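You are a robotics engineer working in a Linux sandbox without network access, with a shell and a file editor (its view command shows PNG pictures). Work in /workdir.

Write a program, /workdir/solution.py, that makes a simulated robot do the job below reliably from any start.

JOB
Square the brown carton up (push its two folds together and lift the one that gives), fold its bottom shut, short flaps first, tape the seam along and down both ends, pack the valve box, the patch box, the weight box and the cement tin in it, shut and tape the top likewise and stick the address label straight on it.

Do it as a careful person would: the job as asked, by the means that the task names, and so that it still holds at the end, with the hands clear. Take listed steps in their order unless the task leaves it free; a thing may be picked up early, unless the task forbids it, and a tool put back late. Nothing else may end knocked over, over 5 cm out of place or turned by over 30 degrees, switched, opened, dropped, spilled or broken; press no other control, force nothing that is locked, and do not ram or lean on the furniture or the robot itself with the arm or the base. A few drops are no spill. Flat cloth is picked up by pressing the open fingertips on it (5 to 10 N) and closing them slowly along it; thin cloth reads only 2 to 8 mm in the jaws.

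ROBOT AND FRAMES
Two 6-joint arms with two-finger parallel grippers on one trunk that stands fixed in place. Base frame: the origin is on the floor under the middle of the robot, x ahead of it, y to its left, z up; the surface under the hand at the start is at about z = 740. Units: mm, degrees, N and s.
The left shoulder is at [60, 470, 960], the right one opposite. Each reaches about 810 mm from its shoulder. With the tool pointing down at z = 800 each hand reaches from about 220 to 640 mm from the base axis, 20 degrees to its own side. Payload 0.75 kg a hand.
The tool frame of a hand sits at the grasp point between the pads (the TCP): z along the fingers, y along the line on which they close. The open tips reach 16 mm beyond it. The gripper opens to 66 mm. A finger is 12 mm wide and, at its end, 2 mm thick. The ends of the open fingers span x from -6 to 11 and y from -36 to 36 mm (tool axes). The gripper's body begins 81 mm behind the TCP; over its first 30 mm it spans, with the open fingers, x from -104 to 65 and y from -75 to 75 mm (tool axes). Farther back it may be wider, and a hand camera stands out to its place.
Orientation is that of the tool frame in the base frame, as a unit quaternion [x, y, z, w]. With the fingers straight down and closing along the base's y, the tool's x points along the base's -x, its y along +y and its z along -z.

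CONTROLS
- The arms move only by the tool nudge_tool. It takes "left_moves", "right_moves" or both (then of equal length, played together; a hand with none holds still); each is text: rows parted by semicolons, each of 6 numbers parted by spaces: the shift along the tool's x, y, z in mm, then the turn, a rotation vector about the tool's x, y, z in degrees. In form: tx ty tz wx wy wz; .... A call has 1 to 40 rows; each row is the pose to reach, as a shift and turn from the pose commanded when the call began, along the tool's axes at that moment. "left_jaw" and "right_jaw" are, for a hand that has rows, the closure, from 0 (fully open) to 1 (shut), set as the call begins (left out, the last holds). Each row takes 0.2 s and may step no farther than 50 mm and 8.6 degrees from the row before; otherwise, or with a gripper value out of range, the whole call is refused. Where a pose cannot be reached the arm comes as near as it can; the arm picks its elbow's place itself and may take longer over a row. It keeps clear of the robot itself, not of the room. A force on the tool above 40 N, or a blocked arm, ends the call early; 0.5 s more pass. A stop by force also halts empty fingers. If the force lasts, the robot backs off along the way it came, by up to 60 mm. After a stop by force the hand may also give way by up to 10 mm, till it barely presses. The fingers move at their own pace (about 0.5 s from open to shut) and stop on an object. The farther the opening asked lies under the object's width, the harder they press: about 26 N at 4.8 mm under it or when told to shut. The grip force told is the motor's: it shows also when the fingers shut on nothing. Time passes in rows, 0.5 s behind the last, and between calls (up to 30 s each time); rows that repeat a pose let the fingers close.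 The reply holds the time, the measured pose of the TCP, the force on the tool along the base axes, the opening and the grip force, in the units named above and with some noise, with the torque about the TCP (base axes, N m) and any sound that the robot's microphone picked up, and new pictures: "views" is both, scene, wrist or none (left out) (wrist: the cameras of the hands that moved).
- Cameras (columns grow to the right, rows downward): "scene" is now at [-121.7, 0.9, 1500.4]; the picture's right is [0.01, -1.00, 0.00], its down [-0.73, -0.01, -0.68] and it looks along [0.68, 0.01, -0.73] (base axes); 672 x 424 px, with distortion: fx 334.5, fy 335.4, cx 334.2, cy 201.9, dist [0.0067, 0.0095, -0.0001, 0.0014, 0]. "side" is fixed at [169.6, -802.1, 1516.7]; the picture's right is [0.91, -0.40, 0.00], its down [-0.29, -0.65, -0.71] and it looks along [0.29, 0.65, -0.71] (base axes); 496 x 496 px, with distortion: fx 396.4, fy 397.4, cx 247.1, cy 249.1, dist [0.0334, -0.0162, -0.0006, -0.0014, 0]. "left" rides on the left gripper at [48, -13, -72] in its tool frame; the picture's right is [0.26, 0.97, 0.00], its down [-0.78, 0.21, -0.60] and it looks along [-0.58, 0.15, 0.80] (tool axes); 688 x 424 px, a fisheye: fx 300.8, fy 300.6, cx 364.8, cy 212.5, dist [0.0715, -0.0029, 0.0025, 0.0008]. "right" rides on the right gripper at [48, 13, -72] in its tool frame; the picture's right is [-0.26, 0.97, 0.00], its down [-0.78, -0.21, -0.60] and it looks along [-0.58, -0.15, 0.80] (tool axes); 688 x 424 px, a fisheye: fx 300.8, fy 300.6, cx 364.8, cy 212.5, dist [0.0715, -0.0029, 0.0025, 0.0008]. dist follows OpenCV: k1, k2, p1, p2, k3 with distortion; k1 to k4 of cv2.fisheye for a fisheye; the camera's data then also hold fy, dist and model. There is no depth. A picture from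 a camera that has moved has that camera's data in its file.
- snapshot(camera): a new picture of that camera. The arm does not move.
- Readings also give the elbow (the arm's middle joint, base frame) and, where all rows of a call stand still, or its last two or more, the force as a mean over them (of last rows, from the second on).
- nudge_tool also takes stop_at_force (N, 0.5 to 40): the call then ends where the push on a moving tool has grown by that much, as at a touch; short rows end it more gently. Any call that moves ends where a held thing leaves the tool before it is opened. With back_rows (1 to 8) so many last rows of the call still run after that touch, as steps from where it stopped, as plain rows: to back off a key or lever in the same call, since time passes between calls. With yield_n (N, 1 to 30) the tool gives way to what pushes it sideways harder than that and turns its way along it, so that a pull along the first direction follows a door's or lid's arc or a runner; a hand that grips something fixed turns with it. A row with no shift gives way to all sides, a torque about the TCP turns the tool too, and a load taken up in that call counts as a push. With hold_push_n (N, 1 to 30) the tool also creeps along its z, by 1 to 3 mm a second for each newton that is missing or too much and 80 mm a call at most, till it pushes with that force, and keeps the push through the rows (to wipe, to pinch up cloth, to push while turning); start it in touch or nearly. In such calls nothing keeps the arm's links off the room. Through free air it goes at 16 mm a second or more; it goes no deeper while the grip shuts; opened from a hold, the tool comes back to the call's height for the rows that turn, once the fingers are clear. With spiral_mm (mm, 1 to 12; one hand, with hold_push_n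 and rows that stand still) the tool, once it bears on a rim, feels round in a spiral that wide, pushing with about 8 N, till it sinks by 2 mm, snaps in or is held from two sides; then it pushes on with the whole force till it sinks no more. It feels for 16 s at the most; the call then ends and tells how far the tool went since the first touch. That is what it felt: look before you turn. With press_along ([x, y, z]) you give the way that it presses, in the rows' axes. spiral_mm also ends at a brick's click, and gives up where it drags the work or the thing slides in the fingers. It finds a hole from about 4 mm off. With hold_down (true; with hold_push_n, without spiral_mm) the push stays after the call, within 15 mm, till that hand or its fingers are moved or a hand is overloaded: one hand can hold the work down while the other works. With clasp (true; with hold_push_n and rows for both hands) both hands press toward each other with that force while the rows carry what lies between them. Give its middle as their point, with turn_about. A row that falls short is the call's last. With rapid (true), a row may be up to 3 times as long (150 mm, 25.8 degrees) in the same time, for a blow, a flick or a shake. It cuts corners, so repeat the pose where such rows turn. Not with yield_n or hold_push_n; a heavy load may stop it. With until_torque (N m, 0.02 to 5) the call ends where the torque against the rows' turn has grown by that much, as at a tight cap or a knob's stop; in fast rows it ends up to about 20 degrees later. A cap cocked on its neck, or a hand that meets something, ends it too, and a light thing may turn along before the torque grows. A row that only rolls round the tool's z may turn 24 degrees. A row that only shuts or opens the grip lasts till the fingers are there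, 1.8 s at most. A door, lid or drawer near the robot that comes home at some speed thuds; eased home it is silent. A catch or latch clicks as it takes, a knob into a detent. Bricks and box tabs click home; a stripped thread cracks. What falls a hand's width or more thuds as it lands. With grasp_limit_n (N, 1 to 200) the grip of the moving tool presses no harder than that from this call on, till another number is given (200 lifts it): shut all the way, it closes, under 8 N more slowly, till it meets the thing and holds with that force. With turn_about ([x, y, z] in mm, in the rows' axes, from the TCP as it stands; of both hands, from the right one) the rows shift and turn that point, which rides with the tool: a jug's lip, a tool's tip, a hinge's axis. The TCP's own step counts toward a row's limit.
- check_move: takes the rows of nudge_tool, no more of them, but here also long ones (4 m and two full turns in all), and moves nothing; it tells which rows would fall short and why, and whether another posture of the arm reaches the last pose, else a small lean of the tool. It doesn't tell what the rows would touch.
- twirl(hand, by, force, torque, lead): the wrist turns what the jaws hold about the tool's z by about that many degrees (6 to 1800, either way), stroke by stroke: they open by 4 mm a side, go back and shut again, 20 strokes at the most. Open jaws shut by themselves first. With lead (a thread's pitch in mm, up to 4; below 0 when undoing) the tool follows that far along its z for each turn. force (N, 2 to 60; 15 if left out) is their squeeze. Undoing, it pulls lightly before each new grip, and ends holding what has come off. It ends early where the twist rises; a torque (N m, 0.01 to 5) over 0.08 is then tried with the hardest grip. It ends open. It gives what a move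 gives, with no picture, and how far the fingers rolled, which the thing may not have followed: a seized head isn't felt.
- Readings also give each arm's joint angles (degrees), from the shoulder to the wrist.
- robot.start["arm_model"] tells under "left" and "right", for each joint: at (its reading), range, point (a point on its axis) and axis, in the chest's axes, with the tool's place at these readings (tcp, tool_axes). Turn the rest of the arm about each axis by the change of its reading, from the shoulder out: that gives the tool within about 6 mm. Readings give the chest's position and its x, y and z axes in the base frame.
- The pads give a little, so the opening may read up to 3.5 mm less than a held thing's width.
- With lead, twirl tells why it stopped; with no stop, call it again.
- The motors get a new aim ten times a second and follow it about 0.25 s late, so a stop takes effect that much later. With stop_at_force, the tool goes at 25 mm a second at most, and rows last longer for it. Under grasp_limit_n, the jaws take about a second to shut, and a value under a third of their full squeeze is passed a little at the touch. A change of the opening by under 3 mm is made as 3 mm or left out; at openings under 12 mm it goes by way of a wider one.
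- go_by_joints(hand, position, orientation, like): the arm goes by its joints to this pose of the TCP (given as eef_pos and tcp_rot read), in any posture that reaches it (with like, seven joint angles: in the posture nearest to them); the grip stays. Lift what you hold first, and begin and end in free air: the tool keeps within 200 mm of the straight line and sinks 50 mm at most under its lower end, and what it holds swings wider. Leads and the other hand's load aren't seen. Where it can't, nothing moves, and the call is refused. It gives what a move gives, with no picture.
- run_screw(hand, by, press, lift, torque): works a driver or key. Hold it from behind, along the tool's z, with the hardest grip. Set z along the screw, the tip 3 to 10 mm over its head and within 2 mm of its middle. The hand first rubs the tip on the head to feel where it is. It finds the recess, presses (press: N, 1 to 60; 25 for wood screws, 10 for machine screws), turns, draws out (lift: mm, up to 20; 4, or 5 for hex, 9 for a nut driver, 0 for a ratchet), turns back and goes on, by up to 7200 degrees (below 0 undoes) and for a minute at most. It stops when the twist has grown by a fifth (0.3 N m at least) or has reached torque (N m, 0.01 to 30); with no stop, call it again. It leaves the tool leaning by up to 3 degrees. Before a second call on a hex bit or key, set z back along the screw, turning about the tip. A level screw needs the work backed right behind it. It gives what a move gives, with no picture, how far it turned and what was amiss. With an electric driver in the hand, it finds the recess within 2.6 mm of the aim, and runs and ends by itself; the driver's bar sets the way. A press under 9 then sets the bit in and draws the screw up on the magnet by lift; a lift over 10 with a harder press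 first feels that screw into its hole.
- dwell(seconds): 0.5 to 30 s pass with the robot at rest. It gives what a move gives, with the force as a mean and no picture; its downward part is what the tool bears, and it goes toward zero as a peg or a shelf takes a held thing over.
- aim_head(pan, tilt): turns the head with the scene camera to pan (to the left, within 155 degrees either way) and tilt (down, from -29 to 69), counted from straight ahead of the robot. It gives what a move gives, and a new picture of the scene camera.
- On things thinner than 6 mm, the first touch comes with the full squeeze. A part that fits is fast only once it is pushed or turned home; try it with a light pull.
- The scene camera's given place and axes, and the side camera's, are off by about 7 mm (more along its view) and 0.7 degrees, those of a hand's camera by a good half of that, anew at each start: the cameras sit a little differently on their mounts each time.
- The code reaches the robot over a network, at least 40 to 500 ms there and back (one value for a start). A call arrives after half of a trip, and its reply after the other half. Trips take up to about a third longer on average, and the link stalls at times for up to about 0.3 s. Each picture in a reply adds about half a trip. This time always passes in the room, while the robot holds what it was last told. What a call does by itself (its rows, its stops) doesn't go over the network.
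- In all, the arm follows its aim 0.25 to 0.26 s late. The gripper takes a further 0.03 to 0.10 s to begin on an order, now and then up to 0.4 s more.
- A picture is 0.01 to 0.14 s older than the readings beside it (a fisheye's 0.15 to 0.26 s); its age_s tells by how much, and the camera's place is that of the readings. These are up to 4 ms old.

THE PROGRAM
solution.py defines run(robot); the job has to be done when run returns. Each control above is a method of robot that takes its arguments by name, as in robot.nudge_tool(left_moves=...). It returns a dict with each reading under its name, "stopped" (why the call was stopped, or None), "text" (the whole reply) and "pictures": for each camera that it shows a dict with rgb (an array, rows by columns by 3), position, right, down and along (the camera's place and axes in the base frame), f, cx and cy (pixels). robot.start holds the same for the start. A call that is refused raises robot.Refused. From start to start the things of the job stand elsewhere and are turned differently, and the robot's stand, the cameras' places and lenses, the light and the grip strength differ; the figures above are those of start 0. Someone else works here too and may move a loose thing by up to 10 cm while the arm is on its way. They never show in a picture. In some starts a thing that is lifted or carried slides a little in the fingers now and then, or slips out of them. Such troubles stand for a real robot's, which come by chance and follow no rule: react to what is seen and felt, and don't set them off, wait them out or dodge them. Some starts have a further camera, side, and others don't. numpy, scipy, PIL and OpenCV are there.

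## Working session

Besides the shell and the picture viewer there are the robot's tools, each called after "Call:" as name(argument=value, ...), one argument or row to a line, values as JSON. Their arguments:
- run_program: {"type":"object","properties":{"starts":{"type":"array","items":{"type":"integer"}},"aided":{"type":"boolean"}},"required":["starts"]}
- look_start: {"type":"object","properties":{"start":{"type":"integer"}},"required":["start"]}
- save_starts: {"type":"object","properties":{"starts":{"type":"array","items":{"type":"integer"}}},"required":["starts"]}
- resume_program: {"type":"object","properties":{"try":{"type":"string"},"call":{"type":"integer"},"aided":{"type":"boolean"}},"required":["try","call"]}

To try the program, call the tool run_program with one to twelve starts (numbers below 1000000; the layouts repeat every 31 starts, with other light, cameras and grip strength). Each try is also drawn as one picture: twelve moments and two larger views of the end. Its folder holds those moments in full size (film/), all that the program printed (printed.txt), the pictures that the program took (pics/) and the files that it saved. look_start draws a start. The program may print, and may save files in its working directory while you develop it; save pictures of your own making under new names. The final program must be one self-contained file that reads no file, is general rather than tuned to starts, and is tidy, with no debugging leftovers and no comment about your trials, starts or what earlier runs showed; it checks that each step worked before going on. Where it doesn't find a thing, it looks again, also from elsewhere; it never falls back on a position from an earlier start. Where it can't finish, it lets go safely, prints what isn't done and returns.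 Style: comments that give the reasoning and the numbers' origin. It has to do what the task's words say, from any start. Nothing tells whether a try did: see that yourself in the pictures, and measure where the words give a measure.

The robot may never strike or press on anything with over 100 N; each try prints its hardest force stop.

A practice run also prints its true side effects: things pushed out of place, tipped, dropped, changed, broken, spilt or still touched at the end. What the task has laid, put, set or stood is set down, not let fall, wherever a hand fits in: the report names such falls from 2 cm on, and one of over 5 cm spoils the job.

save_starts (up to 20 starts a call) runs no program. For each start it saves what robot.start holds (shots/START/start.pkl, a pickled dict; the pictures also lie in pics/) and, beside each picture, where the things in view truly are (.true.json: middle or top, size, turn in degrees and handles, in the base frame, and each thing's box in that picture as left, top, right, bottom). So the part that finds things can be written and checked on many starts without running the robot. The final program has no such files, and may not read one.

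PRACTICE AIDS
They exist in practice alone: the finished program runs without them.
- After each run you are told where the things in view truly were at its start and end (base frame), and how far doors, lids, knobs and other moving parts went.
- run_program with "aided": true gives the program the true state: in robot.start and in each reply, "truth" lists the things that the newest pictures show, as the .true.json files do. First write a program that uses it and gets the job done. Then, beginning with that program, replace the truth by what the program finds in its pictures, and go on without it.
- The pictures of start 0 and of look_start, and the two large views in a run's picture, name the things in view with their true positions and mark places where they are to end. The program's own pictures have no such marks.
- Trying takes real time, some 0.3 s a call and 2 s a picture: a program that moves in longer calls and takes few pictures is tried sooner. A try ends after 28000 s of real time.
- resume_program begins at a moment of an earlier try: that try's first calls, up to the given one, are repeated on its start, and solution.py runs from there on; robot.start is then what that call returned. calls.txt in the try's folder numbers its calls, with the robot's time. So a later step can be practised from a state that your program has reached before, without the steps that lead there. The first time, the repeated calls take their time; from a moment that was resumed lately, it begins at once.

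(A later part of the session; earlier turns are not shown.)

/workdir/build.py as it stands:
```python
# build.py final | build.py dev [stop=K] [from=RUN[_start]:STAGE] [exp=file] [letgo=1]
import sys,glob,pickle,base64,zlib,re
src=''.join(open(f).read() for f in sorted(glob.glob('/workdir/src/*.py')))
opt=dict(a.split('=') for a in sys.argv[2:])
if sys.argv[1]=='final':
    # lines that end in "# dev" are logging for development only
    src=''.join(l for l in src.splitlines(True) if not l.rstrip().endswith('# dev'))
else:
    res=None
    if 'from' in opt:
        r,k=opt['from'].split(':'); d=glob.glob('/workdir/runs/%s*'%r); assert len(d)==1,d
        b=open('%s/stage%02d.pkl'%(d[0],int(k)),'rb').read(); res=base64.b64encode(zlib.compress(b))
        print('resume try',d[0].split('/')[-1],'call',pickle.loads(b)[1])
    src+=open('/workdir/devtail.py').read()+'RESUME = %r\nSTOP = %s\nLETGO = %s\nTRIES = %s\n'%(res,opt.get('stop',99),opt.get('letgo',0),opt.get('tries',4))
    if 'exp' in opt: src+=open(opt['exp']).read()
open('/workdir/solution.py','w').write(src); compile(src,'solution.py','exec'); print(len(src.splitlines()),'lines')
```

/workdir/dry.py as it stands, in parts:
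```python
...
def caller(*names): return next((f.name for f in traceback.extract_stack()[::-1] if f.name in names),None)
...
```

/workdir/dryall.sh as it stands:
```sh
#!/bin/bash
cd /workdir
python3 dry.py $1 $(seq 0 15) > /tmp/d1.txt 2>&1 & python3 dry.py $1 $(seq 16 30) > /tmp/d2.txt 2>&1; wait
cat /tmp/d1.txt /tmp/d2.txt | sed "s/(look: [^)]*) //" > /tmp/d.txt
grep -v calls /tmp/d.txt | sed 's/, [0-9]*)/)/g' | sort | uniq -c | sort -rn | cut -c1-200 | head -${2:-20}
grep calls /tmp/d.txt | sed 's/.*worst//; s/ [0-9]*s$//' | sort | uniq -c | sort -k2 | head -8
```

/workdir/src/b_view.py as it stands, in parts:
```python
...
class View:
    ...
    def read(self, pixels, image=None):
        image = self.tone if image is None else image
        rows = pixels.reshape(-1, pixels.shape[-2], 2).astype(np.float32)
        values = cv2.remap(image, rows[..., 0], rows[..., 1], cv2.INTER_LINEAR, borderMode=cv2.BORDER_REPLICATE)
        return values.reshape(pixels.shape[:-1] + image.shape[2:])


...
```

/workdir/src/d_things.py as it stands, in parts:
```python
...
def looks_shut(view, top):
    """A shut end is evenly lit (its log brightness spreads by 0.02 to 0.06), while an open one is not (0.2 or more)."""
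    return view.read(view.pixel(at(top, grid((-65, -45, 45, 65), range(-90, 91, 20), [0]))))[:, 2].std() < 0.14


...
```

```bash
cd /workdir; cat dry.py
```

```text
# whole job, kinematics only, with stubbed eyes: python3 dry.py [faults=N] layouts...
exec(open('t0.py').read())
import traceback,random
class Spy: T={}; n=0
def log(*a): pass
def carton_words(): return ''
def rep(*a): pass
def kt(*a): pass
real=dict(locate=locate,fit_edges=fit_edges,find_good=find_good,find_gun=find_gun,find_label=find_label,find_fallen_gun=find_fallen_gun,tape_marks=tape_marks)
def caller(*names): return next((f.name for f in traceback.extract_stack()[::-1] if f.name in names),None)
class Fake(Mover):
    def __init__(s,v,faults):
        s.arm={h:Arm(h) for h in(L,R)}; s.room=Room(); s.v=v; s.heard=[]; s.errors=0; s.n=0; s.faults=faults; s.reply={}; s.worst=(99,)
        for h,a in s.arm.items(): a.q=vec(10,-15,95,0,45,0); a.pose=a.aim=a.told=a.read=fk(h,a.q); a.force=np.zeros(3); a.width=66
    def survey(s): pass
    def see(s,camera='scene'): return s.v
    def jump(s,h,q): a=s.arm[h]; a.q=q; a.pose=a.aim=a.told=fk(h,q)
    def send(s,paths,*x,**k):
        for h,p in paths.items():
            a=s.arm[h]; qs=follow(h,p,a.q)
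            if qs:
                m=min(min(slack_of_posture(h,q) for q in qs),s.room.clearance(hand_balls(h,p,a.jaw),only=('stand',))+3)
                s.worst=min(s.worst,(round(m),h,[f.name for f in traceback.extract_stack() if f.filename=='src'][1:3])); a.next=qs[-1]
        Mover.send(s,paths,*x,**k)
    def call(s,control,**k):
        s.n+=1
        for h,a in s.arm.items():
            a.q=getattr(a,'next',a.q) if h+'_moves' in k else a.q; a.pose=a.aim
            if caller('hold_shut','lay_tape','fold_long') and h==L and J.top is not None and -60<at(inv(J.top)@a.aim,TIP*Z)[2]<0 and a.aim[2,2]<-.4:
                a.pose=shifted(a.aim,-at(inv(J.top)@a.aim,TIP*Z)[2]*Z)
            if h+'_jaw' in k: a.width=a.jaw or {'take':45,'take_gun':22,'fetch_gun':22,'see_held_gun':22}.get(caller('take','take_gun','fetch_gun','see_held_gun'),3)
        if s.n in s.faults:
            for a in s.arm.values():
                if random.random()<.6 and a.load is not None and a.load_width>5: a.load=None; W['fallen']=a.hand==R
            raise Trouble('injected')
Arm.lag=lambda s,way: random.uniform(0,30)
def dry(n,nf):
    global J,W
    globals().update(real); W={}
    v=load(f'shots/{n}/pics/000_scene'); J=Job.__new__(Job); M=Mover; globals()['Mover']=lambda r:Fake(v,set(random.sample(range(5,520),nf))); J.__init__(None); globals()['Mover']=M
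    old=pickle.load(open(f'/tmp/job{n}.pkl','rb'))
    def look():
        J.flat,J.label,J.gun,J.room.solids,J.room.front,J.room.left=old.flat,old.label,old.gun,old.room.solids,old.room.front,old.room.left
        for k,f in old.goods.items(): J.note_good(Good(k,SIZES[k],f))
        def loc(view,model,guesses,*a):
            g=np.array(guesses[-2 if len(guesses)==4 and len(guesses[0])==4 else 0],float); sup=.6
            if caller('see_roll') and len(g)==8 and g[4]==0 and W.get('up'): sup=.8
            return g,sup+(.1 if caller('fit_standing') and caller('stands') and W.get('stood') else 0)
        def good(view,name,*a):
            g=J.goods[name]; return [(1,g.moved(at_level(J.top,0)) if W.get(name) else g)]
        def gun(view): return None if W.get('fallen') else J.gun_home if J.gun_home is not None else J.gun
        def fallen(view): W['fallen']=False; return level(400,-650,30,769)@pose(r=rot(X,180))@pose((141.5,-50.5,0))
        globals().update(locate=loc,fit_edges=lambda v,m,x,*a:(np.array((49,-1,-195,-10) if caller('see_held_gun') else (0,0,0,12) if caller('see_held_label') else x,float),.8),find_good=good,find_gun=gun,find_fallen_gun=fallen,
            find_label=lambda v,h,*a:old.label if h==FEEDER_TOP else label_place(J.top),tape_marks=lambda v,t,s:np.ones(len(s)))
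    def after(name,f):
        m=getattr(J,name); setattr(J,name,lambda *a,**k:(f(*a,**k) if name=='release' else None,m(*a,**k),f(*a,**k) if name!='release' else None)[1])
    after('tip_up',lambda:W.update(stood=1)); after('clasp',lambda h,*a:W.update(up=W.get('up') or h is turning)); after('release',lambda:W.update({J.carried[0].name:caller('set_down') is None}))
    if nf==0:
        try: J.look_round()
        except Trouble as e: print('(look:',e,')',end=' ')
    J.look_round=look; t=time.time()
    for w,step in J.steps():
        try: J.attempt(step)
        except Trouble as e: print(n,'FAILED',w,e); J.let_go(); break
    print(n,'calls',J.bot.n,'worst',J.bot.worst,'%.0fs'%(time.time()-t))
nf=next((int(a[7:]) for a in sys.argv[1:] if a.startswith('faults=')),0)
if nf:
    _p=print
    def print(*a,**k):
        if not (a[0]=='again:' and str(a[1])=='injected'): _p(*a,**k)
for n in [int(a) for a in sys.argv[1:] if a.isdigit()]: dry(n,nf)
```

```bash
cd /workdir; python3 - <<'E'
s=open('dry.py').read()
s=s.replace("Arm.lag=lambda s,way: random.uniform(0,30)","Arm.lag=lambda s,way: 0 if caller('tape_along') else random.uniform(0,30)\ndef looks_shut(v,t): return bool(caller('tape_is_whole','stick_label','check_label') or caller('see_roll','turn_over') and not W.get('up') or caller('hold_for_taping') and not caller('fold_long') and random.random()<.5)")
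open('dry.py','w').write(s)
E
./dryall.sh faults=3 14
```

```text
      4 again: no room to square the carton up [('make_room'), ('plan')]
      1 8 FAILED make room no room to square the carton up
      5  (-1, 'right', ['recover', 'back_off'])
     23  (0, 'left', ['fold_long', 'move'])
      2  (2, 'left', ['fold_long', 'move'])
      1  (39, 'left', ['<lambda>', 'back_off'])
```

```bash
cd /workdir; python3 build.py dev tries=3 letgo=1
```

```text
2631 lines
```

Call:
run_program(
  starts=[1,8,22,24,0,5],
  aided=true,
)

```text
start 1: the program ran to its end; ended at 1511 s after 605 calls; force stops 1, the hardest at 40 N; side effects: none; picture: runs/106_start1/film.png
truly, at the start (base frame, mm): brown carton middle [442.0, -192.0, 742.0], turned -75.0 degrees; valve box middle [317.0, 270.0, 761.0], turned -166.0 degrees; brown carton inside top [399.0, -203.0, 828.0], turned -75.0 degrees; patch box middle [435.0, 121.0, 756.0], turned 165.0 degrees; weight box middle [407.0, 224.0, 757.0], turned -89.0 degrees; cement tin middle [361.0, 26.0, 766.0], turned -94.0 degrees; address label middle [566.0, 149.0, 815.0], turned -59.0 degrees; brown carton left bottom flap middle [346.0, -181.0, 749.0], turned to 0.0 degrees (shut 90.0, open 0.0); brown carton left wall middle [433.0, -158.0, 749.0], turned to 2.0 degrees (shut 90.0, open 0.0); brown carton front bottom flap middle [352.0, -216.0, 742.0], turned to 0.0 degrees (shut 90.0, open 0.0); brown carton left top flap middle [520.0, -134.0, 749.0], turned to 0.0 degrees (shut 90.0, open 0.0); brown carton front top flap middle [533.0, -167.0, 742.0], turned to 0.0 degrees (shut 90.0, open 0.0); brown carton back bottom flap middle [396.0, -380.0, 752.0], turned to 0.0 degrees (shut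 90.0, open 0.0); brown carton back wall middle [486.0, -356.0, 752.0], turned to 178.0 degrees (shut 90.0, open 0.0); brown carton right bottom flap middle [408.0, -413.0, 745.0], turned to -0.0 degrees (shut 90.0, open 0.0); brown carton right wall middle [495.0, -390.0, 745.0], turned to 2.0 degrees (shut 90.0, open 0.0)
truly, at the end (base frame, mm): brown carton middle [455.0, -135.0, 792.0], turned -54.0 degrees; valve box middle [448.0, -209.0, 768.0], turned 121.0 degrees; brown carton inside top [385.0, -186.0, 748.0], turned -54.0 degrees; patch box middle [402.0, -135.0, 763.0], turned 124.0 degrees; weight box middle [336.0, -174.0, 764.0], turned 127.0 degrees; cement tin middle [386.0, -253.0, 773.0], turned -65.0 degrees; address label middle [427.0, -163.0, 845.0], turned -143.0 degrees; brown carton right top flap middle [432.0, -253.0, 839.0], turned to 90.0 degrees (shut 90.0, open 0.0); brown carton back top flap middle [354.0, -216.0, 843.0], turned to 90.1 degrees (shut 90.0, open 0.0); brown carton front top flap middle [421.0, -160.0, 843.0], turned to 90.3 degrees (shut 90.0, open 0.0); brown carton right wall middle [459.0, -287.0, 792.0], turned to 87.8 degrees (shut 90.0, open 0.0)
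truly, parts that move: brown carton left bottom flap turns from 90 (shut) to 0 (open) degrees: 0 at the start, 0 to 115.7 on the way, 89.7 at the end; brown carton left wall turns from 90 (shut) to 0 (open) degrees: 2 at the start, 2 to 134.6 on the way, 87.8 at the end; brown carton front bottom flap turns from 90 (shut) to 0 (open) degrees: 0 at the start, 0 to 90.3 on the way, 90 at the end; brown carton left top flap turns from 90 (shut) to 0 (open) degrees: 0 at the start, -0.1 to 117.7 on the way, 90 at the end; brown carton front top flap turns from 90 (shut) to 0 (open) degrees: 0 at the start, -0.8 to 90.3 on the way, 90.3 at the end; brown carton back bottom flap turns from 90 (shut) to 0 (open) degrees: 0 at the start, -0.7 to 90.3 on the way, 90 at the end; brown carton back wall turns from 90 (shut) to 0 (open) degrees: 178 at the start, 45.4 to 178 on the way, 92.2 at the end; brown carton right bottom flap turns from 90 (shut) to 0 (open) degrees: -0 at the start, -0.1 to 122.2 on the way, 89.7 at the end
again: a move was stopped in row 2 (left hand): the force on the tool passed its limit at 40 N (the readings are from after the stop); the commanded pose is now the measured one [('pack', 2400), ('settle', 765), ('send', 741)]
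reached step 21

start 8: the program ran to its end; ended at 1034 s after 560 calls; force stops 2, the hardest at 52 N; side effects: none; picture: runs/106_start8/film.png
truly, at the start (base frame, mm): brown carton middle [393.0, -13.0, 742.0], turned -90.0 degrees; valve box middle [305.0, 192.0, 761.0], turned -29.0 degrees; brown carton inside top [349.0, -13.0, 828.0], turned -90.0 degrees; patch box middle [346.0, 364.0, 756.0], turned -57.0 degrees; weight box middle [446.0, 322.0, 757.0], turned -13.0 degrees; cement tin middle [467.0, 173.0, 766.0], turned -117.0 degrees; address label middle [568.0, 277.0, 815.0], turned -107.0 degrees; brown carton left wall middle [394.0, 22.0, 749.0], turned to 2.0 degrees (shut 90.0, open 0.0); brown carton left bottom flap middle [304.0, 23.0, 749.0], turned to 0.0 degrees (shut 90.0, open 0.0); brown carton front bottom flap middle [300.0, -12.0, 742.0], turned to 0.0 degrees (shut 90.0, open 0.0); brown carton left top flap middle [484.0, 21.0, 749.0], turned to 0.0 degrees (shut 90.0, open 0.0); brown carton front top flap middle [487.0, -14.0, 742.0], turned to 0.0 degrees (shut 90.0, open 0.0); brown carton back wall middle [392.0, -183.0, 752.0], turned to 178.0 degrees (shut 90.0, open 0.0); brown carton back bottom flap middle [298.0, -182.0, 752.0], turned to 0.0 degrees (shut 90.0, open 0.0); spare tape roll middle [470.0, 450.0, 764.0], turned -90.0 degrees; brown carton back top flap middle [486.0, -184.0, 752.0], turned to 0.0 degrees (shut 90.0, open 0.0)
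truly, at the end (base frame, mm): brown carton middle [301.0, -221.0, 876.0], turned -47.0 degrees; valve box middle [318.0, 268.0, 761.0], turned 0.0 degrees; brown carton inside top [364.0, -161.0, 921.0], turned -47.0 degrees; patch box middle [346.0, 364.0, 756.0], turned -57.0 degrees; weight box middle [446.0, 322.0, 757.0], turned -13.0 degrees; cement tin middle [467.0, 173.0, 766.0], turned -117.0 degrees; address label middle [568.0, 277.0, 815.0], turned -107.0 degrees; brown carton right bottom flap middle [420.0, -219.0, 923.0], turned to 90.0 degrees (shut 90.0, open 0.0); brown carton right wall middle [449.0, -251.0, 876.0], turned to 88.5 degrees (shut 90.0, open 0.0); brown carton front bottom flap middle [332.0, -191.0, 927.0], turned to 90.1 degrees (shut 90.0, open 0.0); brown carton back bottom flap middle [398.0, -134.0, 927.0], turned to 90.3 degrees (shut 90.0, open 0.0); brown carton left bottom flap middle [311.0, -106.0, 923.0], turned to 90.0 degrees (shut 90.0, open 0.0); brown carton back wall middle [430.0, -105.0, 876.0], turned to 91.5 degrees (shut 90.0, open 0.0); red tape gun middle [496.0, -431.0, 769.0], turned 34.0 degrees; brown carton right top flap middle [449.0, -251.0, 787.0], turned to 0.0 degrees (shut 90.0, open 0.0)
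truly, parts that move: brown carton left wall turns from 90 (shut) to 0 (open) degrees: 2 at the start, 2 to 135 on the way, 88.5 at the end; brown carton left bottom flap turns from 90 (shut) to 0 (open) degrees: 0 at the start, 0 to 118.3 on the way, 90 at the end; brown carton front bottom flap turns from 90 (shut) to 0 (open) degrees: 0 at the start, 0 to 90.3 on the way, 90.1 at the end; brown carton left top flap turns from 90 (shut) to 0 (open) degrees: 0 at the start, 0 to 0 on the way, -0 at the end; brown carton front top flap turns from 90 (shut) to 0 (open) degrees: 0 at the start, -0.4 to 2.2 on the way, 0.7 at the end; brown carton back wall turns from 90 (shut) to 0 (open) degrees: 178 at the start, 45 to 178 on the way, 91.5 at the end; brown carton back bottom flap turns from 90 (shut) to 0 (open) degrees: 0 at the start, -0.9 to 90.3 on the way, 90.3 at the end; brown carton back top flap turns from 90 (shut) to 0 (open) degrees: 0 at the start, 0 to 3.5 on the way, 1.2 at the end
again: the tape gun has caught on something [('lay_tape', 2267), ('tape_wall', 2222), ('press_roller', 2206)]
again: a move was stopped in row 1 (right hand): the force on the tool passed its limit at 52 N (the readings are from after the stop); the commanded pose is now the measured one [('finish_taping', 2291), ('put_gun_back', 2187), ('grip', 781)]
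tape has a gap
tape has a gap
again: the tape gun has caught on something [('finish_taping', 2296), ('lay_tape', 2267), ('tape_wall', 2222)]
again: a move was stopped in row 1 (right hand): the force on the tool passed its limit at 40 N (the readings are from after the stop); the commanded pose is now the measured one [('finish_taping', 2291), ('put_gun_back', 2187), ('grip', 781)]
FAILED 8 put the gun back and check the bottom's tape Trouble('a move was stopped in row 1 (right hand): the force on the tool passed its limit at 40 N (the readings are from after the stop); the commanded pose is now the measured one')

start 22: the program ran to its end; ended at 1525 s after 638 calls; force stops 0; side effects: none; picture: runs/106_start22/film.png
truly, at the start (base frame, mm): brown carton middle [467.0, -269.0, 742.0], turned -97.0 degrees; valve box middle [318.0, -77.0, 761.0], turned -86.0 degrees; brown carton inside top [422.0, -263.0, 828.0], turned -97.0 degrees; patch box middle [342.0, 25.0, 756.0], turned 169.0 degrees; weight box middle [467.0, 140.0, 757.0], turned -9.0 degrees; cement tin middle [402.0, -68.0, 766.0], turned -125.0 degrees; address label middle [572.0, 12.0, 815.0], turned -78.0 degrees; label feeder middle [597.0, 18.0, 777.0], turned -78.0 degrees; brown carton left bottom flap middle [382.0, -222.0, 749.0], turned to 0.0 degrees (shut 90.0, open 0.0); brown carton front bottom flap middle [374.0, -257.0, 742.0], turned to 0.0 degrees (shut 90.0, open 0.0); brown carton left wall middle [471.0, -234.0, 749.0], turned to 2.0 degrees (shut 90.0, open 0.0); brown carton back bottom flap middle [352.0, -425.0, 752.0], turned to 0.0 degrees (shut 90.0, open 0.0); spare tape roll middle [470.0, 250.0, 764.0], turned -90.0 degrees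; brown carton back wall middle [445.0, -437.0, 752.0], turned to 178.0 degrees (shut 90.0, open 0.0); brown carton left top flap middle [560.0, -245.0, 749.0], turned to 0.0 degrees (shut 90.0, open 0.0); brown carton front top flap middle [560.0, -281.0, 742.0], turned to 0.0 degrees (shut 90.0, open 0.0)
truly, at the end (base frame, mm): brown carton middle [476.0, -125.0, 792.0], turned -53.0 degrees; valve box middle [471.0, -199.0, 768.0], turned -57.0 degrees; brown carton inside top [407.0, -178.0, 748.0], turned -53.0 degrees; patch box middle [409.0, -123.0, 763.0], turned -49.0 degrees; weight box middle [358.0, -177.0, 764.0], turned 129.0 degrees; cement tin middle [411.0, -246.0, 773.0], turned -113.0 degrees; address label middle [446.0, -157.0, 845.0], turned -142.0 degrees; brown carton right top flap middle [455.0, -243.0, 839.0], turned to 90.0 degrees (shut 90.0, open 0.0); brown carton back top flap middle [375.0, -208.0, 843.0], turned to 90.1 degrees (shut 90.0, open 0.0); brown carton front top flap middle [442.0, -151.0, 843.0], turned to 90.3 degrees (shut 90.0, open 0.0); brown carton right wall middle [482.0, -277.0, 792.0], turned to 88.5 degrees (shut 90.0, open 0.0)
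truly, parts that move: brown carton left bottom flap turns from 90 (shut) to 0 (open) degrees: 0 at the start, 0 to 110.6 on the way, 89.7 at the end; brown carton front bottom flap turns from 90 (shut) to 0 (open) degrees: 0 at the start, 0 to 90.3 on the way, 90 at the end; brown carton left wall turns from 90 (shut) to 0 (open) degrees: 2 at the start, 2 to 135 on the way, 88.5 at the end; brown carton back bottom flap turns from 90 (shut) to 0 (open) degrees: 0 at the start, -1 to 90.3 on the way, 90 at the end; brown carton back wall turns from 90 (shut) to 0 (open) degrees: 178 at the start, 45 to 178 on the way, 91.5 at the end; brown carton left top flap turns from 90 (shut) to 0 (open) degrees: 0 at the start, 0 to 113.6 on the way, 90 at the end; brown carton front top flap turns from 90 (shut) to 0 (open) degrees: 0 at the start, -2 to 90.3 on the way, 90.3 at the end; brown carton back top flap turns from 90 (shut) to 0 (open) degrees: 0 at the start, -0.1 to 90.3 on the way, 90.1 at the end
again: the patch box isn't in the jaws [('make_room', 1812), ('take', 1779)]
reached step 21

start 24: the program ran to its end; ended at 1555 s after 860 calls; force stops 0; side effects: none; picture: runs/106_start24/film.png
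truly, at the start (base frame, mm): valve box middle [314.0, 68.0, 761.0], turned -11.0 degrees; brown carton inside top [436.0, -171.0, 828.0], turned -94.0 degrees; patch box middle [338.0, 211.0, 756.0], turned -79.0 degrees; weight box middle [474.0, 192.0, 757.0], turned -9.0 degrees; cement tin middle [423.0, 14.0, 766.0], turned 105.0 degrees; address label middle [513.0, 69.0, 815.0], turned -88.0 degrees; brown carton left bottom flap middle [393.0, -133.0, 749.0], turned to 0.0 degrees (shut 90.0, open 0.0); brown carton front bottom flap middle [386.0, -167.0, 742.0], turned to 0.0 degrees (shut 90.0, open 0.0); brown carton left wall middle [483.0, -140.0, 749.0], turned to 2.0 degrees (shut 90.0, open 0.0); brown carton back bottom flap middle [374.0, -337.0, 752.0], turned to 0.0 degrees (shut 90.0, open 0.0); brown carton right bottom flap middle [375.0, -372.0, 745.0], turned to -0.0 degrees (shut 90.0, open 0.0); brown carton back wall middle [467.0, -344.0, 752.0], turned to 178.0 degrees (shut 90.0, open 0.0); brown carton left top flap middle [572.0, -146.0, 749.0], turned to 0.0 degrees (shut 90.0, open 0.0); label feeder middle [539.0, 70.0, 777.0], turned -88.0 degrees; brown carton front top flap middle [574.0, -182.0, 742.0], turned to 0.0 degrees (shut 90.0, open 0.0); brown carton right wall middle [464.0, -379.0, 745.0], turned to 2.0 degrees (shut 90.0, open 0.0)
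truly, at the end (base frame, mm): brown carton middle [295.0, -218.0, 876.0], turned -54.0 degrees; valve box middle [300.0, 297.0, 761.0], turned 45.0 degrees; brown carton inside top [365.0, -167.0, 921.0], turned -54.0 degrees; patch box middle [360.0, 225.0, 756.0], turned -40.0 degrees; weight box middle [474.0, 192.0, 757.0], turned -9.0 degrees; cement tin middle [567.0, 179.0, 766.0], turned 105.0 degrees; address label middle [513.0, 69.0, 815.0], turned -88.0 degrees; brown carton right bottom flap middle [410.0, -230.0, 923.0], turned to 90.0 degrees (shut 90.0, open 0.0); brown carton right wall middle [436.0, -265.0, 876.0], turned to 90.7 degrees (shut 90.0, open 0.0); brown carton front bottom flap middle [330.0, -193.0, 927.0], turned to 90.2 degrees (shut 90.0, open 0.0); brown carton back bottom flap middle [399.0, -139.0, 927.0], turned to 90.3 degrees (shut 90.0, open 0.0); brown carton back wall middle [434.0, -114.0, 876.0], turned to 89.3 degrees (shut 90.0, open 0.0); brown carton left bottom flap middle [319.0, -102.0, 923.0], turned to 90.0 degrees (shut 90.0, open 0.0); brown carton right top flap middle [436.0, -265.0, 787.0], turned to -0.1 degrees (shut 90.0, open 0.0)
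truly, parts that move: brown carton left bottom flap turns from 90 (shut) to 0 (open) degrees: 0 at the start, 0 to 115.4 on the way, 90 at the end; brown carton front bottom flap turns from 90 (shut) to 0 (open) degrees: 0 at the start, -1.5 to 90.3 on the way, 90.2 at the end; brown carton left wall turns from 90 (shut) to 0 (open) degrees: 2 at the start, 2 to 133 on the way, 90.7 at the end; brown carton back bottom flap turns from 90 (shut) to 0 (open) degrees: 0 at the start, -1.5 to 90.3 on the way, 90.3 at the end; brown carton right bottom flap turns from 90 (shut) to 0 (open) degrees: -0 at the start, -0.1 to 118.6 on the way, 90 at the end; brown carton back wall turns from 90 (shut) to 0 (open) degrees: 178 at the start, 47 to 178 on the way, 89.3 at the end; brown carton left top flap turns from 90 (shut) to 0 (open) degrees: 0 at the start, 0 to 0.3 on the way, 0.3 at the end; brown carton front top flap turns from 90 (shut) to 0 (open) degrees: 0 at the start, -0.2 to 2.3 on the way, 1 at the end
tape has a gap
tape has a gap
tape has a gap
again: the tape has a gap [('finish_taping', 2297)]
tape has a gap
tape has a gap
tape has a gap
again: the tape has a gap [('finish_taping', 2297)]
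tape has a gap
tape has a gap
again: the right arm can't reach [ 558. -457. 1061.] [('finish_taping', 2296), ('lay_tape', 2251), ('travel', 1196)]
FAILED 8 put the gun back and check the bottom's tape Trouble("the right arm can't reach [ 558. -457. 1061.]")

start 0: the program ran to its end; ended at 1220 s after 618 calls; force stops 0; side effects: none; picture: runs/106_start0/film.png
truly, at the start (base frame, mm): brown carton middle [440.0, -215.0, 742.0], turned -90.0 degrees; valve box middle [290.0, -31.0, 761.0], turned -102.0 degrees; brown carton inside top [395.0, -215.0, 828.0], turned -90.0 degrees; patch box middle [338.0, 147.0, 756.0], turned -21.0 degrees; weight box middle [435.0, 77.0, 757.0], turned 72.0 degrees; cement tin middle [445.0, 0.0, 766.0], turned -90.0 degrees; address label middle [555.0, 30.0, 815.0], turned -90.0 degrees; brown carton back wall middle [440.0, -385.0, 752.0], turned to 178.0 degrees (shut 90.0, open 0.0); brown carton back top flap middle [534.0, -385.0, 752.0], turned to 0.0 degrees (shut 90.0, open 0.0); brown carton right wall middle [440.0, -420.0, 745.0], turned to 2.0 degrees (shut 90.0, open 0.0); brown carton right top flap middle [530.0, -420.0, 745.0], turned to -0.0 degrees (shut 90.0, open 0.0); brown carton back bottom flap middle [346.0, -385.0, 752.0], turned to 0.0 degrees (shut 90.0, open 0.0); brown carton front top flap middle [534.0, -215.0, 742.0], turned to 0.0 degrees (shut 90.0, open 0.0); brown carton right bottom flap middle [350.0, -420.0, 745.0], turned to -0.0 degrees (shut 90.0, open 0.0); brown carton left wall middle [440.0, -180.0, 749.0], turned to 2.0 degrees (shut 90.0, open 0.0); brown carton left top flap middle [530.0, -180.0, 749.0], turned to 0.0 degrees (shut 90.0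, open 0.0)
truly, at the end (base frame, mm): brown carton middle [473.0, -115.0, 792.0], turned -52.0 degrees; valve box middle [471.0, -184.0, 768.0], turned -58.0 degrees; brown carton inside top [405.0, -168.0, 748.0], turned -52.0 degrees; patch box middle [405.0, -113.0, 763.0], turned 132.0 degrees; weight box middle [346.0, -155.0, 764.0], turned 121.0 degrees; cement tin middle [408.0, -231.0, 773.0], turned -47.0 degrees; address label middle [444.0, -149.0, 845.0], turned -142.0 degrees; brown carton right top flap middle [453.0, -233.0, 839.0], turned to 90.0 degrees (shut 90.0, open 0.0); brown carton back top flap middle [373.0, -199.0, 843.0], turned to 90.1 degrees (shut 90.0, open 0.0); brown carton front top flap middle [439.0, -141.0, 843.0], turned to 90.3 degrees (shut 90.0, open 0.0); brown carton right wall middle [481.0, -266.0, 792.0], turned to 88.1 degrees (shut 90.0, open 0.0)
truly, parts that move: brown carton back wall turns from 90 (shut) to 0 (open) degrees: 178 at the start, 45.6 to 178 on the way, 91.9 at the end; brown carton back top flap turns from 90 (shut) to 0 (open) degrees: 0 at the start, 0 to 90.3 on the way, 90.1 at the end; brown carton right wall turns from 90 (shut) to 0 (open) degrees: 2 at the start, 2 to 134.4 on the way, 88.1 at the end; brown carton right top flap turns from 90 (shut) to 0 (open) degrees: -0 at the start, -0.3 to 116.7 on the way, 90 at the end; brown carton back bottom flap turns from 90 (shut) to 0 (open) degrees: 0 at the start, -0.9 to 90.3 on the way, 90 at the end; brown carton front top flap turns from 90 (shut) to 0 (open) degrees: 0 at the start, -0.9 to 90.3 on the way, 90.3 at the end; brown carton right bottom flap turns from 90 (shut) to 0 (open) degrees: -0 at the start, -0 to 122.4 on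 the way, 89.7 at the end; brown carton left wall turns from 90 (shut) to 0 (open) degrees: 2 at the start, 2 to 134.4 on the way, 88.1 at the end
reached step 21

start 5: the program ran to its end; ended at 1377 s after 662 calls; force stops 0; side effects: none; picture: runs/106_start5/film.png
truly, at the start (base frame, mm): brown carton middle [440.0, -115.0, 742.0], turned -90.0 degrees; valve box middle [324.0, 154.0, 761.0], turned 171.0 degrees; brown carton inside top [395.0, -115.0, 828.0], turned -90.0 degrees; patch box middle [458.0, 202.0, 756.0], turned -142.0 degrees; weight box middle [332.0, 277.0, 757.0], turned -118.0 degrees; cement tin middle [459.0, 62.0, 766.0], turned -36.0 degrees; address label middle [555.0, 130.0, 815.0], turned -90.0 degrees; brown carton left bottom flap middle [350.0, -80.0, 749.0], turned to 0.0 degrees (shut 90.0, open 0.0); brown carton front bottom flap middle [346.0, -115.0, 742.0], turned to 0.0 degrees (shut 90.0, open 0.0); brown carton left wall middle [440.0, -80.0, 749.0], turned to 2.0 degrees (shut 90.0, open 0.0); brown carton back bottom flap middle [346.0, -285.0, 752.0], turned to 0.0 degrees (shut 90.0, open 0.0); brown carton back wall middle [440.0, -285.0, 752.0], turned to 178.0 degrees (shut 90.0, open 0.0); brown carton right bottom flap middle [350.0, -320.0, 745.0], turned to -0.0 degrees (shut 90.0, open 0.0); brown carton left top flap middle [530.0, -80.0, 749.0], turned to 0.0 degrees (shut 90.0, open 0.0); brown carton right wall middle [440.0, -320.0, 745.0], turned to 2.0 degrees (shut 90.0, open 0.0); brown carton front top flap middle [534.0, -115.0, 742.0], turned to 0.0 degrees (shut 90.0, open 0.0)
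truly, at the end (base frame, mm): brown carton middle [478.0, -128.0, 792.0], turned -51.0 degrees; valve box middle [477.0, -197.0, 768.0], turned -55.0 degrees; brown carton inside top [410.0, -182.0, 748.0], turned -51.0 degrees; patch box middle [415.0, -121.0, 763.0], turned 131.0 degrees; weight box middle [356.0, -171.0, 764.0], turned 128.0 degrees; cement tin middle [419.0, -249.0, 773.0], turned -3.0 degrees; address label middle [448.0, -160.0, 845.0], turned -141.0 degrees; brown carton right top flap middle [459.0, -243.0, 839.0], turned to 90.0 degrees (shut 90.0, open 0.0); brown carton back top flap middle [376.0, -209.0, 843.0], turned to 90.2 degrees (shut 90.0, open 0.0); brown carton front top flap middle [444.0, -155.0, 843.0], turned to 90.2 degrees (shut 90.0, open 0.0); brown carton right wall middle [486.0, -277.0, 792.0], turned to 90.1 degrees (shut 90.0, open 0.0)
truly, parts that move: brown carton left bottom flap turns from 90 (shut) to 0 (open) degrees: 0 at the start, 0 to 111.5 on the way, 89.7 at the end; brown carton front bottom flap turns from 90 (shut) to 0 (open) degrees: 0 at the start, 0 to 90.3 on the way, 90 at the end; brown carton left wall turns from 90 (shut) to 0 (open) degrees: 2 at the start, 2 to 130.8 on the way, 90.1 at the end; brown carton back bottom flap turns from 90 (shut) to 0 (open) degrees: 0 at the start, -1 to 90.3 on the way, 90 at the end; brown carton back wall turns from 90 (shut) to 0 (open) degrees: 178 at the start, 49.2 to 178 on the way, 89.9 at the end; brown carton right bottom flap turns from 90 (shut) to 0 (open) degrees: -0 at the start, -0 to 117.9 on the way, 89.7 at the end; brown carton left top flap turns from 90 (shut) to 0 (open) degrees: 0 at the start, 0 to 114 on the way, 90 at the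 end; brown carton right wall turns from 90 (shut) to 0 (open) degrees: 2 at the start, 2 to 130.8 on the way, 90.1 at the end
again: the valve box isn't in the jaws [('make_room', 1812), ('take', 1779)]
again: the left hand has lost what it held [('make_room', 1812), ('take', 1782), ('move', 752)]
reached step 21
```

```bash
cd /workdir; F() { sed "s/ [lrfk][bt]=-\?[0-9]*\b//g; s/  */ /g" | cut -c1-${1:-150}; }; sed -n '/done 6/,$p' runs/106_start8/log.txt | grep -v "nudge_tool  heard" | F 170 | head -90
```

```text
#201 === done 6 fold the bottom's long flaps cpu 1 t 432.4
#202 seam hold [-4.8 12.8 6.3]
#203 standing [ 367.6 -159.8 43.4 -1.8 91.1 85.7 91. 85.7] 0.63 K [ 364. -161.4 876.3] yaw 43.0 l_z 0.00 h_z -1.00 th 88
#203 seam hold [-6.9 10.7 6.3]
#206 gun [ 642.8 -396.1 769. ] 32 1.0
#215 held [ 47.1 -0.8 -195.9 -12.6] 0.86 w 21.8 roller [ 8.9 -354.6 -103.6]
#219 held [ 47.7 -0.3 -196.7 -14.1] 0.83 w 21.8 roller [ -2.8 -201.1 13.5]
#220 [-146. -26. 153.] lag [-0.3 -1.1 -6. ] 21.8
#223 held [ 47.4 -0.1 -196.6 -13.4] 0.84 w 21.8 roller [ -1.5 -145.2 -31.2]
#225 [-135. -26. 153.] lag [ 0.8 -0.2 -7.8] 21.8
#226 [-132.5 -26. 153. ] lag [ 0.8 0.5 -8.5] 21.8
#227 [-130. -26. 153.] lag [ 0.3 -1.2 -5.9] 21.8
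#228 [-127.5 -26. 153. ] lag [-0.1 -3.3 -5.9] 21.8 rip
#229 [-130. -6. 153.] lag [-1.2 -1. -7.8] 21.8
#230 [-127.5 -6. 153. ] lag [-1.3 -2.1 -7.4] 21.8
#231 [-125. -6. 153.] lag [-1.4 -4.6 -7.5] 21.8 rip
#232 [-113. 35. 90.] lag [-0.3 -1.1 -7.9] 21.8
#235 held [ 48.2 -0.9 -195.5 -14.2] 0.80 w 21.8 roller [ 0.6 -114. 33.1]
#236 [-113. 14. 90.] lag [-0.9 2.4 -0.5] 21.8
#237 [-113. 12. 90.] lag [-0.5 2.6 0.8] 21.8
#238 [-113. 10. 90.] lag [0.8 2. 2.5] 21.8 rip
#239 [-113. 6. 90.] lag [-0.2 2.6 6.5] 21.8
#240 [-95. 6. 90.] lag [-2.7 -0.9 6.9] 21.8 rip
#241 [-35. 6. 90.] lag [-1.2 -0.2 6.2] 21.8 rip rip
#246 [35. 6. 90.] lag [-1.3 -1.1 5.6] 21.8 rip
#247 [110. 6. 90.] lag [-0.2 -0. 4.3] 21.8 rip rip
#248 [146. 20. 55.] lag [-1.6 1.3 -5.3] 21.8
#249 [146. -6. 12.] lag [ 1. 0.1 -6.4] 21.8
#252 held [ 46.2 -0.6 -197.6 -12.9] 0.77 w 21.8 roller [ -4.7 144.9 -7.4]
#254 [135. -6. 12.] lag [-0.9 1.2 -6.5] 21.8
#255 [132.5 -6. 12. ] lag [-0.7 0.3 -6.5] 21.8
#256 [130. -6. 12.] lag [-0.7 2.4 -5.3] 21.8
#257 [127.5 -6. 12. ] lag [-1.4 3.6 -4.4] 22.1
#258 [125. -6. 12.] lag [-2. 5. -6.] 22.1
#259 [122.5 -6. 12. ] lag [-3.2 5.3 -5. ] 22.4
#260 [120. -6. 12.] lag [-2.5 3.7 -6.2] 22.8
#261 [117.5 -6. 12. ] lag [-2.7 4. -5.3] 23.1
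#262 [115. -6. 12.] lag [-3.3 5.5 -4.8] 23.1
#263 [117.5 -26. 12. ] lag [-2.9 1.7 -3.4] 23.1
#264 [115. -26. 12.] lag [-2. 4.2 -4.2] 23.1
#265 [112.5 -26. 12. ] lag [-2.6 5.6 -4.1] 23.4
#266 [110. -26. 12.] lag [-3.4 6.3 -4.2] 23.4
#267 [107.5 -26. 12. ] lag [-3.9 7.8 -2.5] 23.8
#268 [105. -26. 12.] lag [-4.6 9.1 -2.1] 24.1
#269 [102.5 -26. 12. ] lag [-4.7 9.6 -2.6] 24.4
#270 [100. -26. 12.] lag [-5. 9.8 -3.5] 24.8
#271 [ 97.5 -26. 12. ] lag [-5. 10.7 -2.4] 25.1
#271 PRINT again: the tape gun has caught on something [('lay_tape', 2267), ('tape_wall', 2222), ('press_roller', 2206)]
#273 seam hold [66.2 67.9 12.7]
#277 seam hold [ 87.7 98.9 143.4]
#277 seam hold [ 87.7 98.9 143.4]
#282 standing [ 368.2 -160.7 43.4 -2.9 79.1 84.7 86.2 70.4] 0.49 no carton in truth
#290 held [ 46.4 0.5 -198. -15.5] 0.75 w 21.8 roller [ -6.2 -200.5 15.6]
#291 [-146. -26. 153.] lag [-2.2 -0.8 -6.4] 21.8
#294 held [ 46.2 -0. -198.2 -15.9] 0.83 w 21.8 roller [ -0.1 -146. -31. ]
#296 [-135. -26. 153.] lag [ 0.8 0.8 -6.6] 21.8
#297 [-132.5 -26. 153. ] lag [ 0.4 0.4 -7.7] 21.8
#298 [-130. -26. 153.] lag [ 0.3 -0.2 -7. ] 21.8
#299 [-127.5 -26. 153. ] lag [-1. -2.3 -4.9] 21.8
#300 [-125. -26. 153.] lag [-1.6 -3.8 -5.3] 21.8 rip
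#301 [-127.5 -6. 153. ] lag [-1.3 -0.6 -7.4] 21.8
#302 [-125. -6. 153.] lag [-2.3 -2.1 -5.6] 22.1
#303 [-122.5 -6. 153. ] lag [-2.3 -4.6 -6.2] 21.8
#304 [-120. -6. 153.] lag [-2.2 -4.2 -6.9] 22.1
#305 [-117.5 -6. 153. ] lag [-3. -4.8 -5.6] 22.4
#306 [-115. -6. 153.] lag [-2.9 -7.2 -5.3] 22.4
#307 [-112.5 -6. 153. ] lag [-3.4 -8.8 -4.3] 22.4
#308 [-110. -6. 153.] lag [ -4.2 -10.2 -4.4] 22.4
#309 [-113. 35. 90.] lag [ 0.2 -0.4 -9.2] 21.8
#312 held [ 47.2 -2.3 -200.1 -16.6] 0.70 w 21.8 roller [ 2.5 -118.9 31. ]
#313 [-113. 14. 90.] lag [-1.3 -0.1 -0.3] 21.8
#314 [-113. 12. 90.] lag [-1.3 -0.1 -1. ] 21.8 rip
#315 [-113. 8. 90.] lag [ 0.2 -0.6 2.2] 21.8
#316 [-95. 8. 90.] lag [-1.6 -0.7 2.1] 21.8
#317 [-35. 8. 90.] lag [-0.4 -0.5 1.9] 21.8 rip
#322 [35. 8. 90.] lag [-0.9 0.7 0.8] 21.8 rip rip
#323 [110. 8. 90.] lag [-1.8 -0.8 0.5] 21.8 rip rip
#324 [146. 20. 55.] lag [-1.3 2.9 -5.5] 21.8
#325 [146. -6. 12.] lag [-3. -0.2 -6.7] 21.8
#328 held [ 42.9 2.4 -197.5 -17.4] 0.78 w 21.8 roller [-16.9 155. -21.8]
#330 [135. -6. 12.] lag [ 0.3 1.9 -5.6] 22.4
#331 [132.5 -6. 12. ] lag [ 0.1 3.8 -4.5] 22.4
#332 [130. -6. 12.] lag [-0.7 4.8 -2.8] 22.4 rip
#333 [132.5 -26. 12. ] lag [-0.1 3.2 -2.8] 22.4
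#334 [130. -26. 12.] lag [-0. 4.2 -5.4] 22.1
#335 [127.5 -26. 12. ] lag [-0.4 6. -4.1] 22.1
#336 [125. -26. 12.] lag [-0.9 7.4 -1.1] 22.4
#337 [122.5 -26. 12. ] lag [-1.6 8.8 -2.4] 22.4
#338 [120. -26. 12.] lag [-2.2 10.1 -2.1] 22.8
#339 taped K [ 364.1 -161.9 876.3] yaw 43.2 l_z -0.00 h_z -1.00 th 88
```

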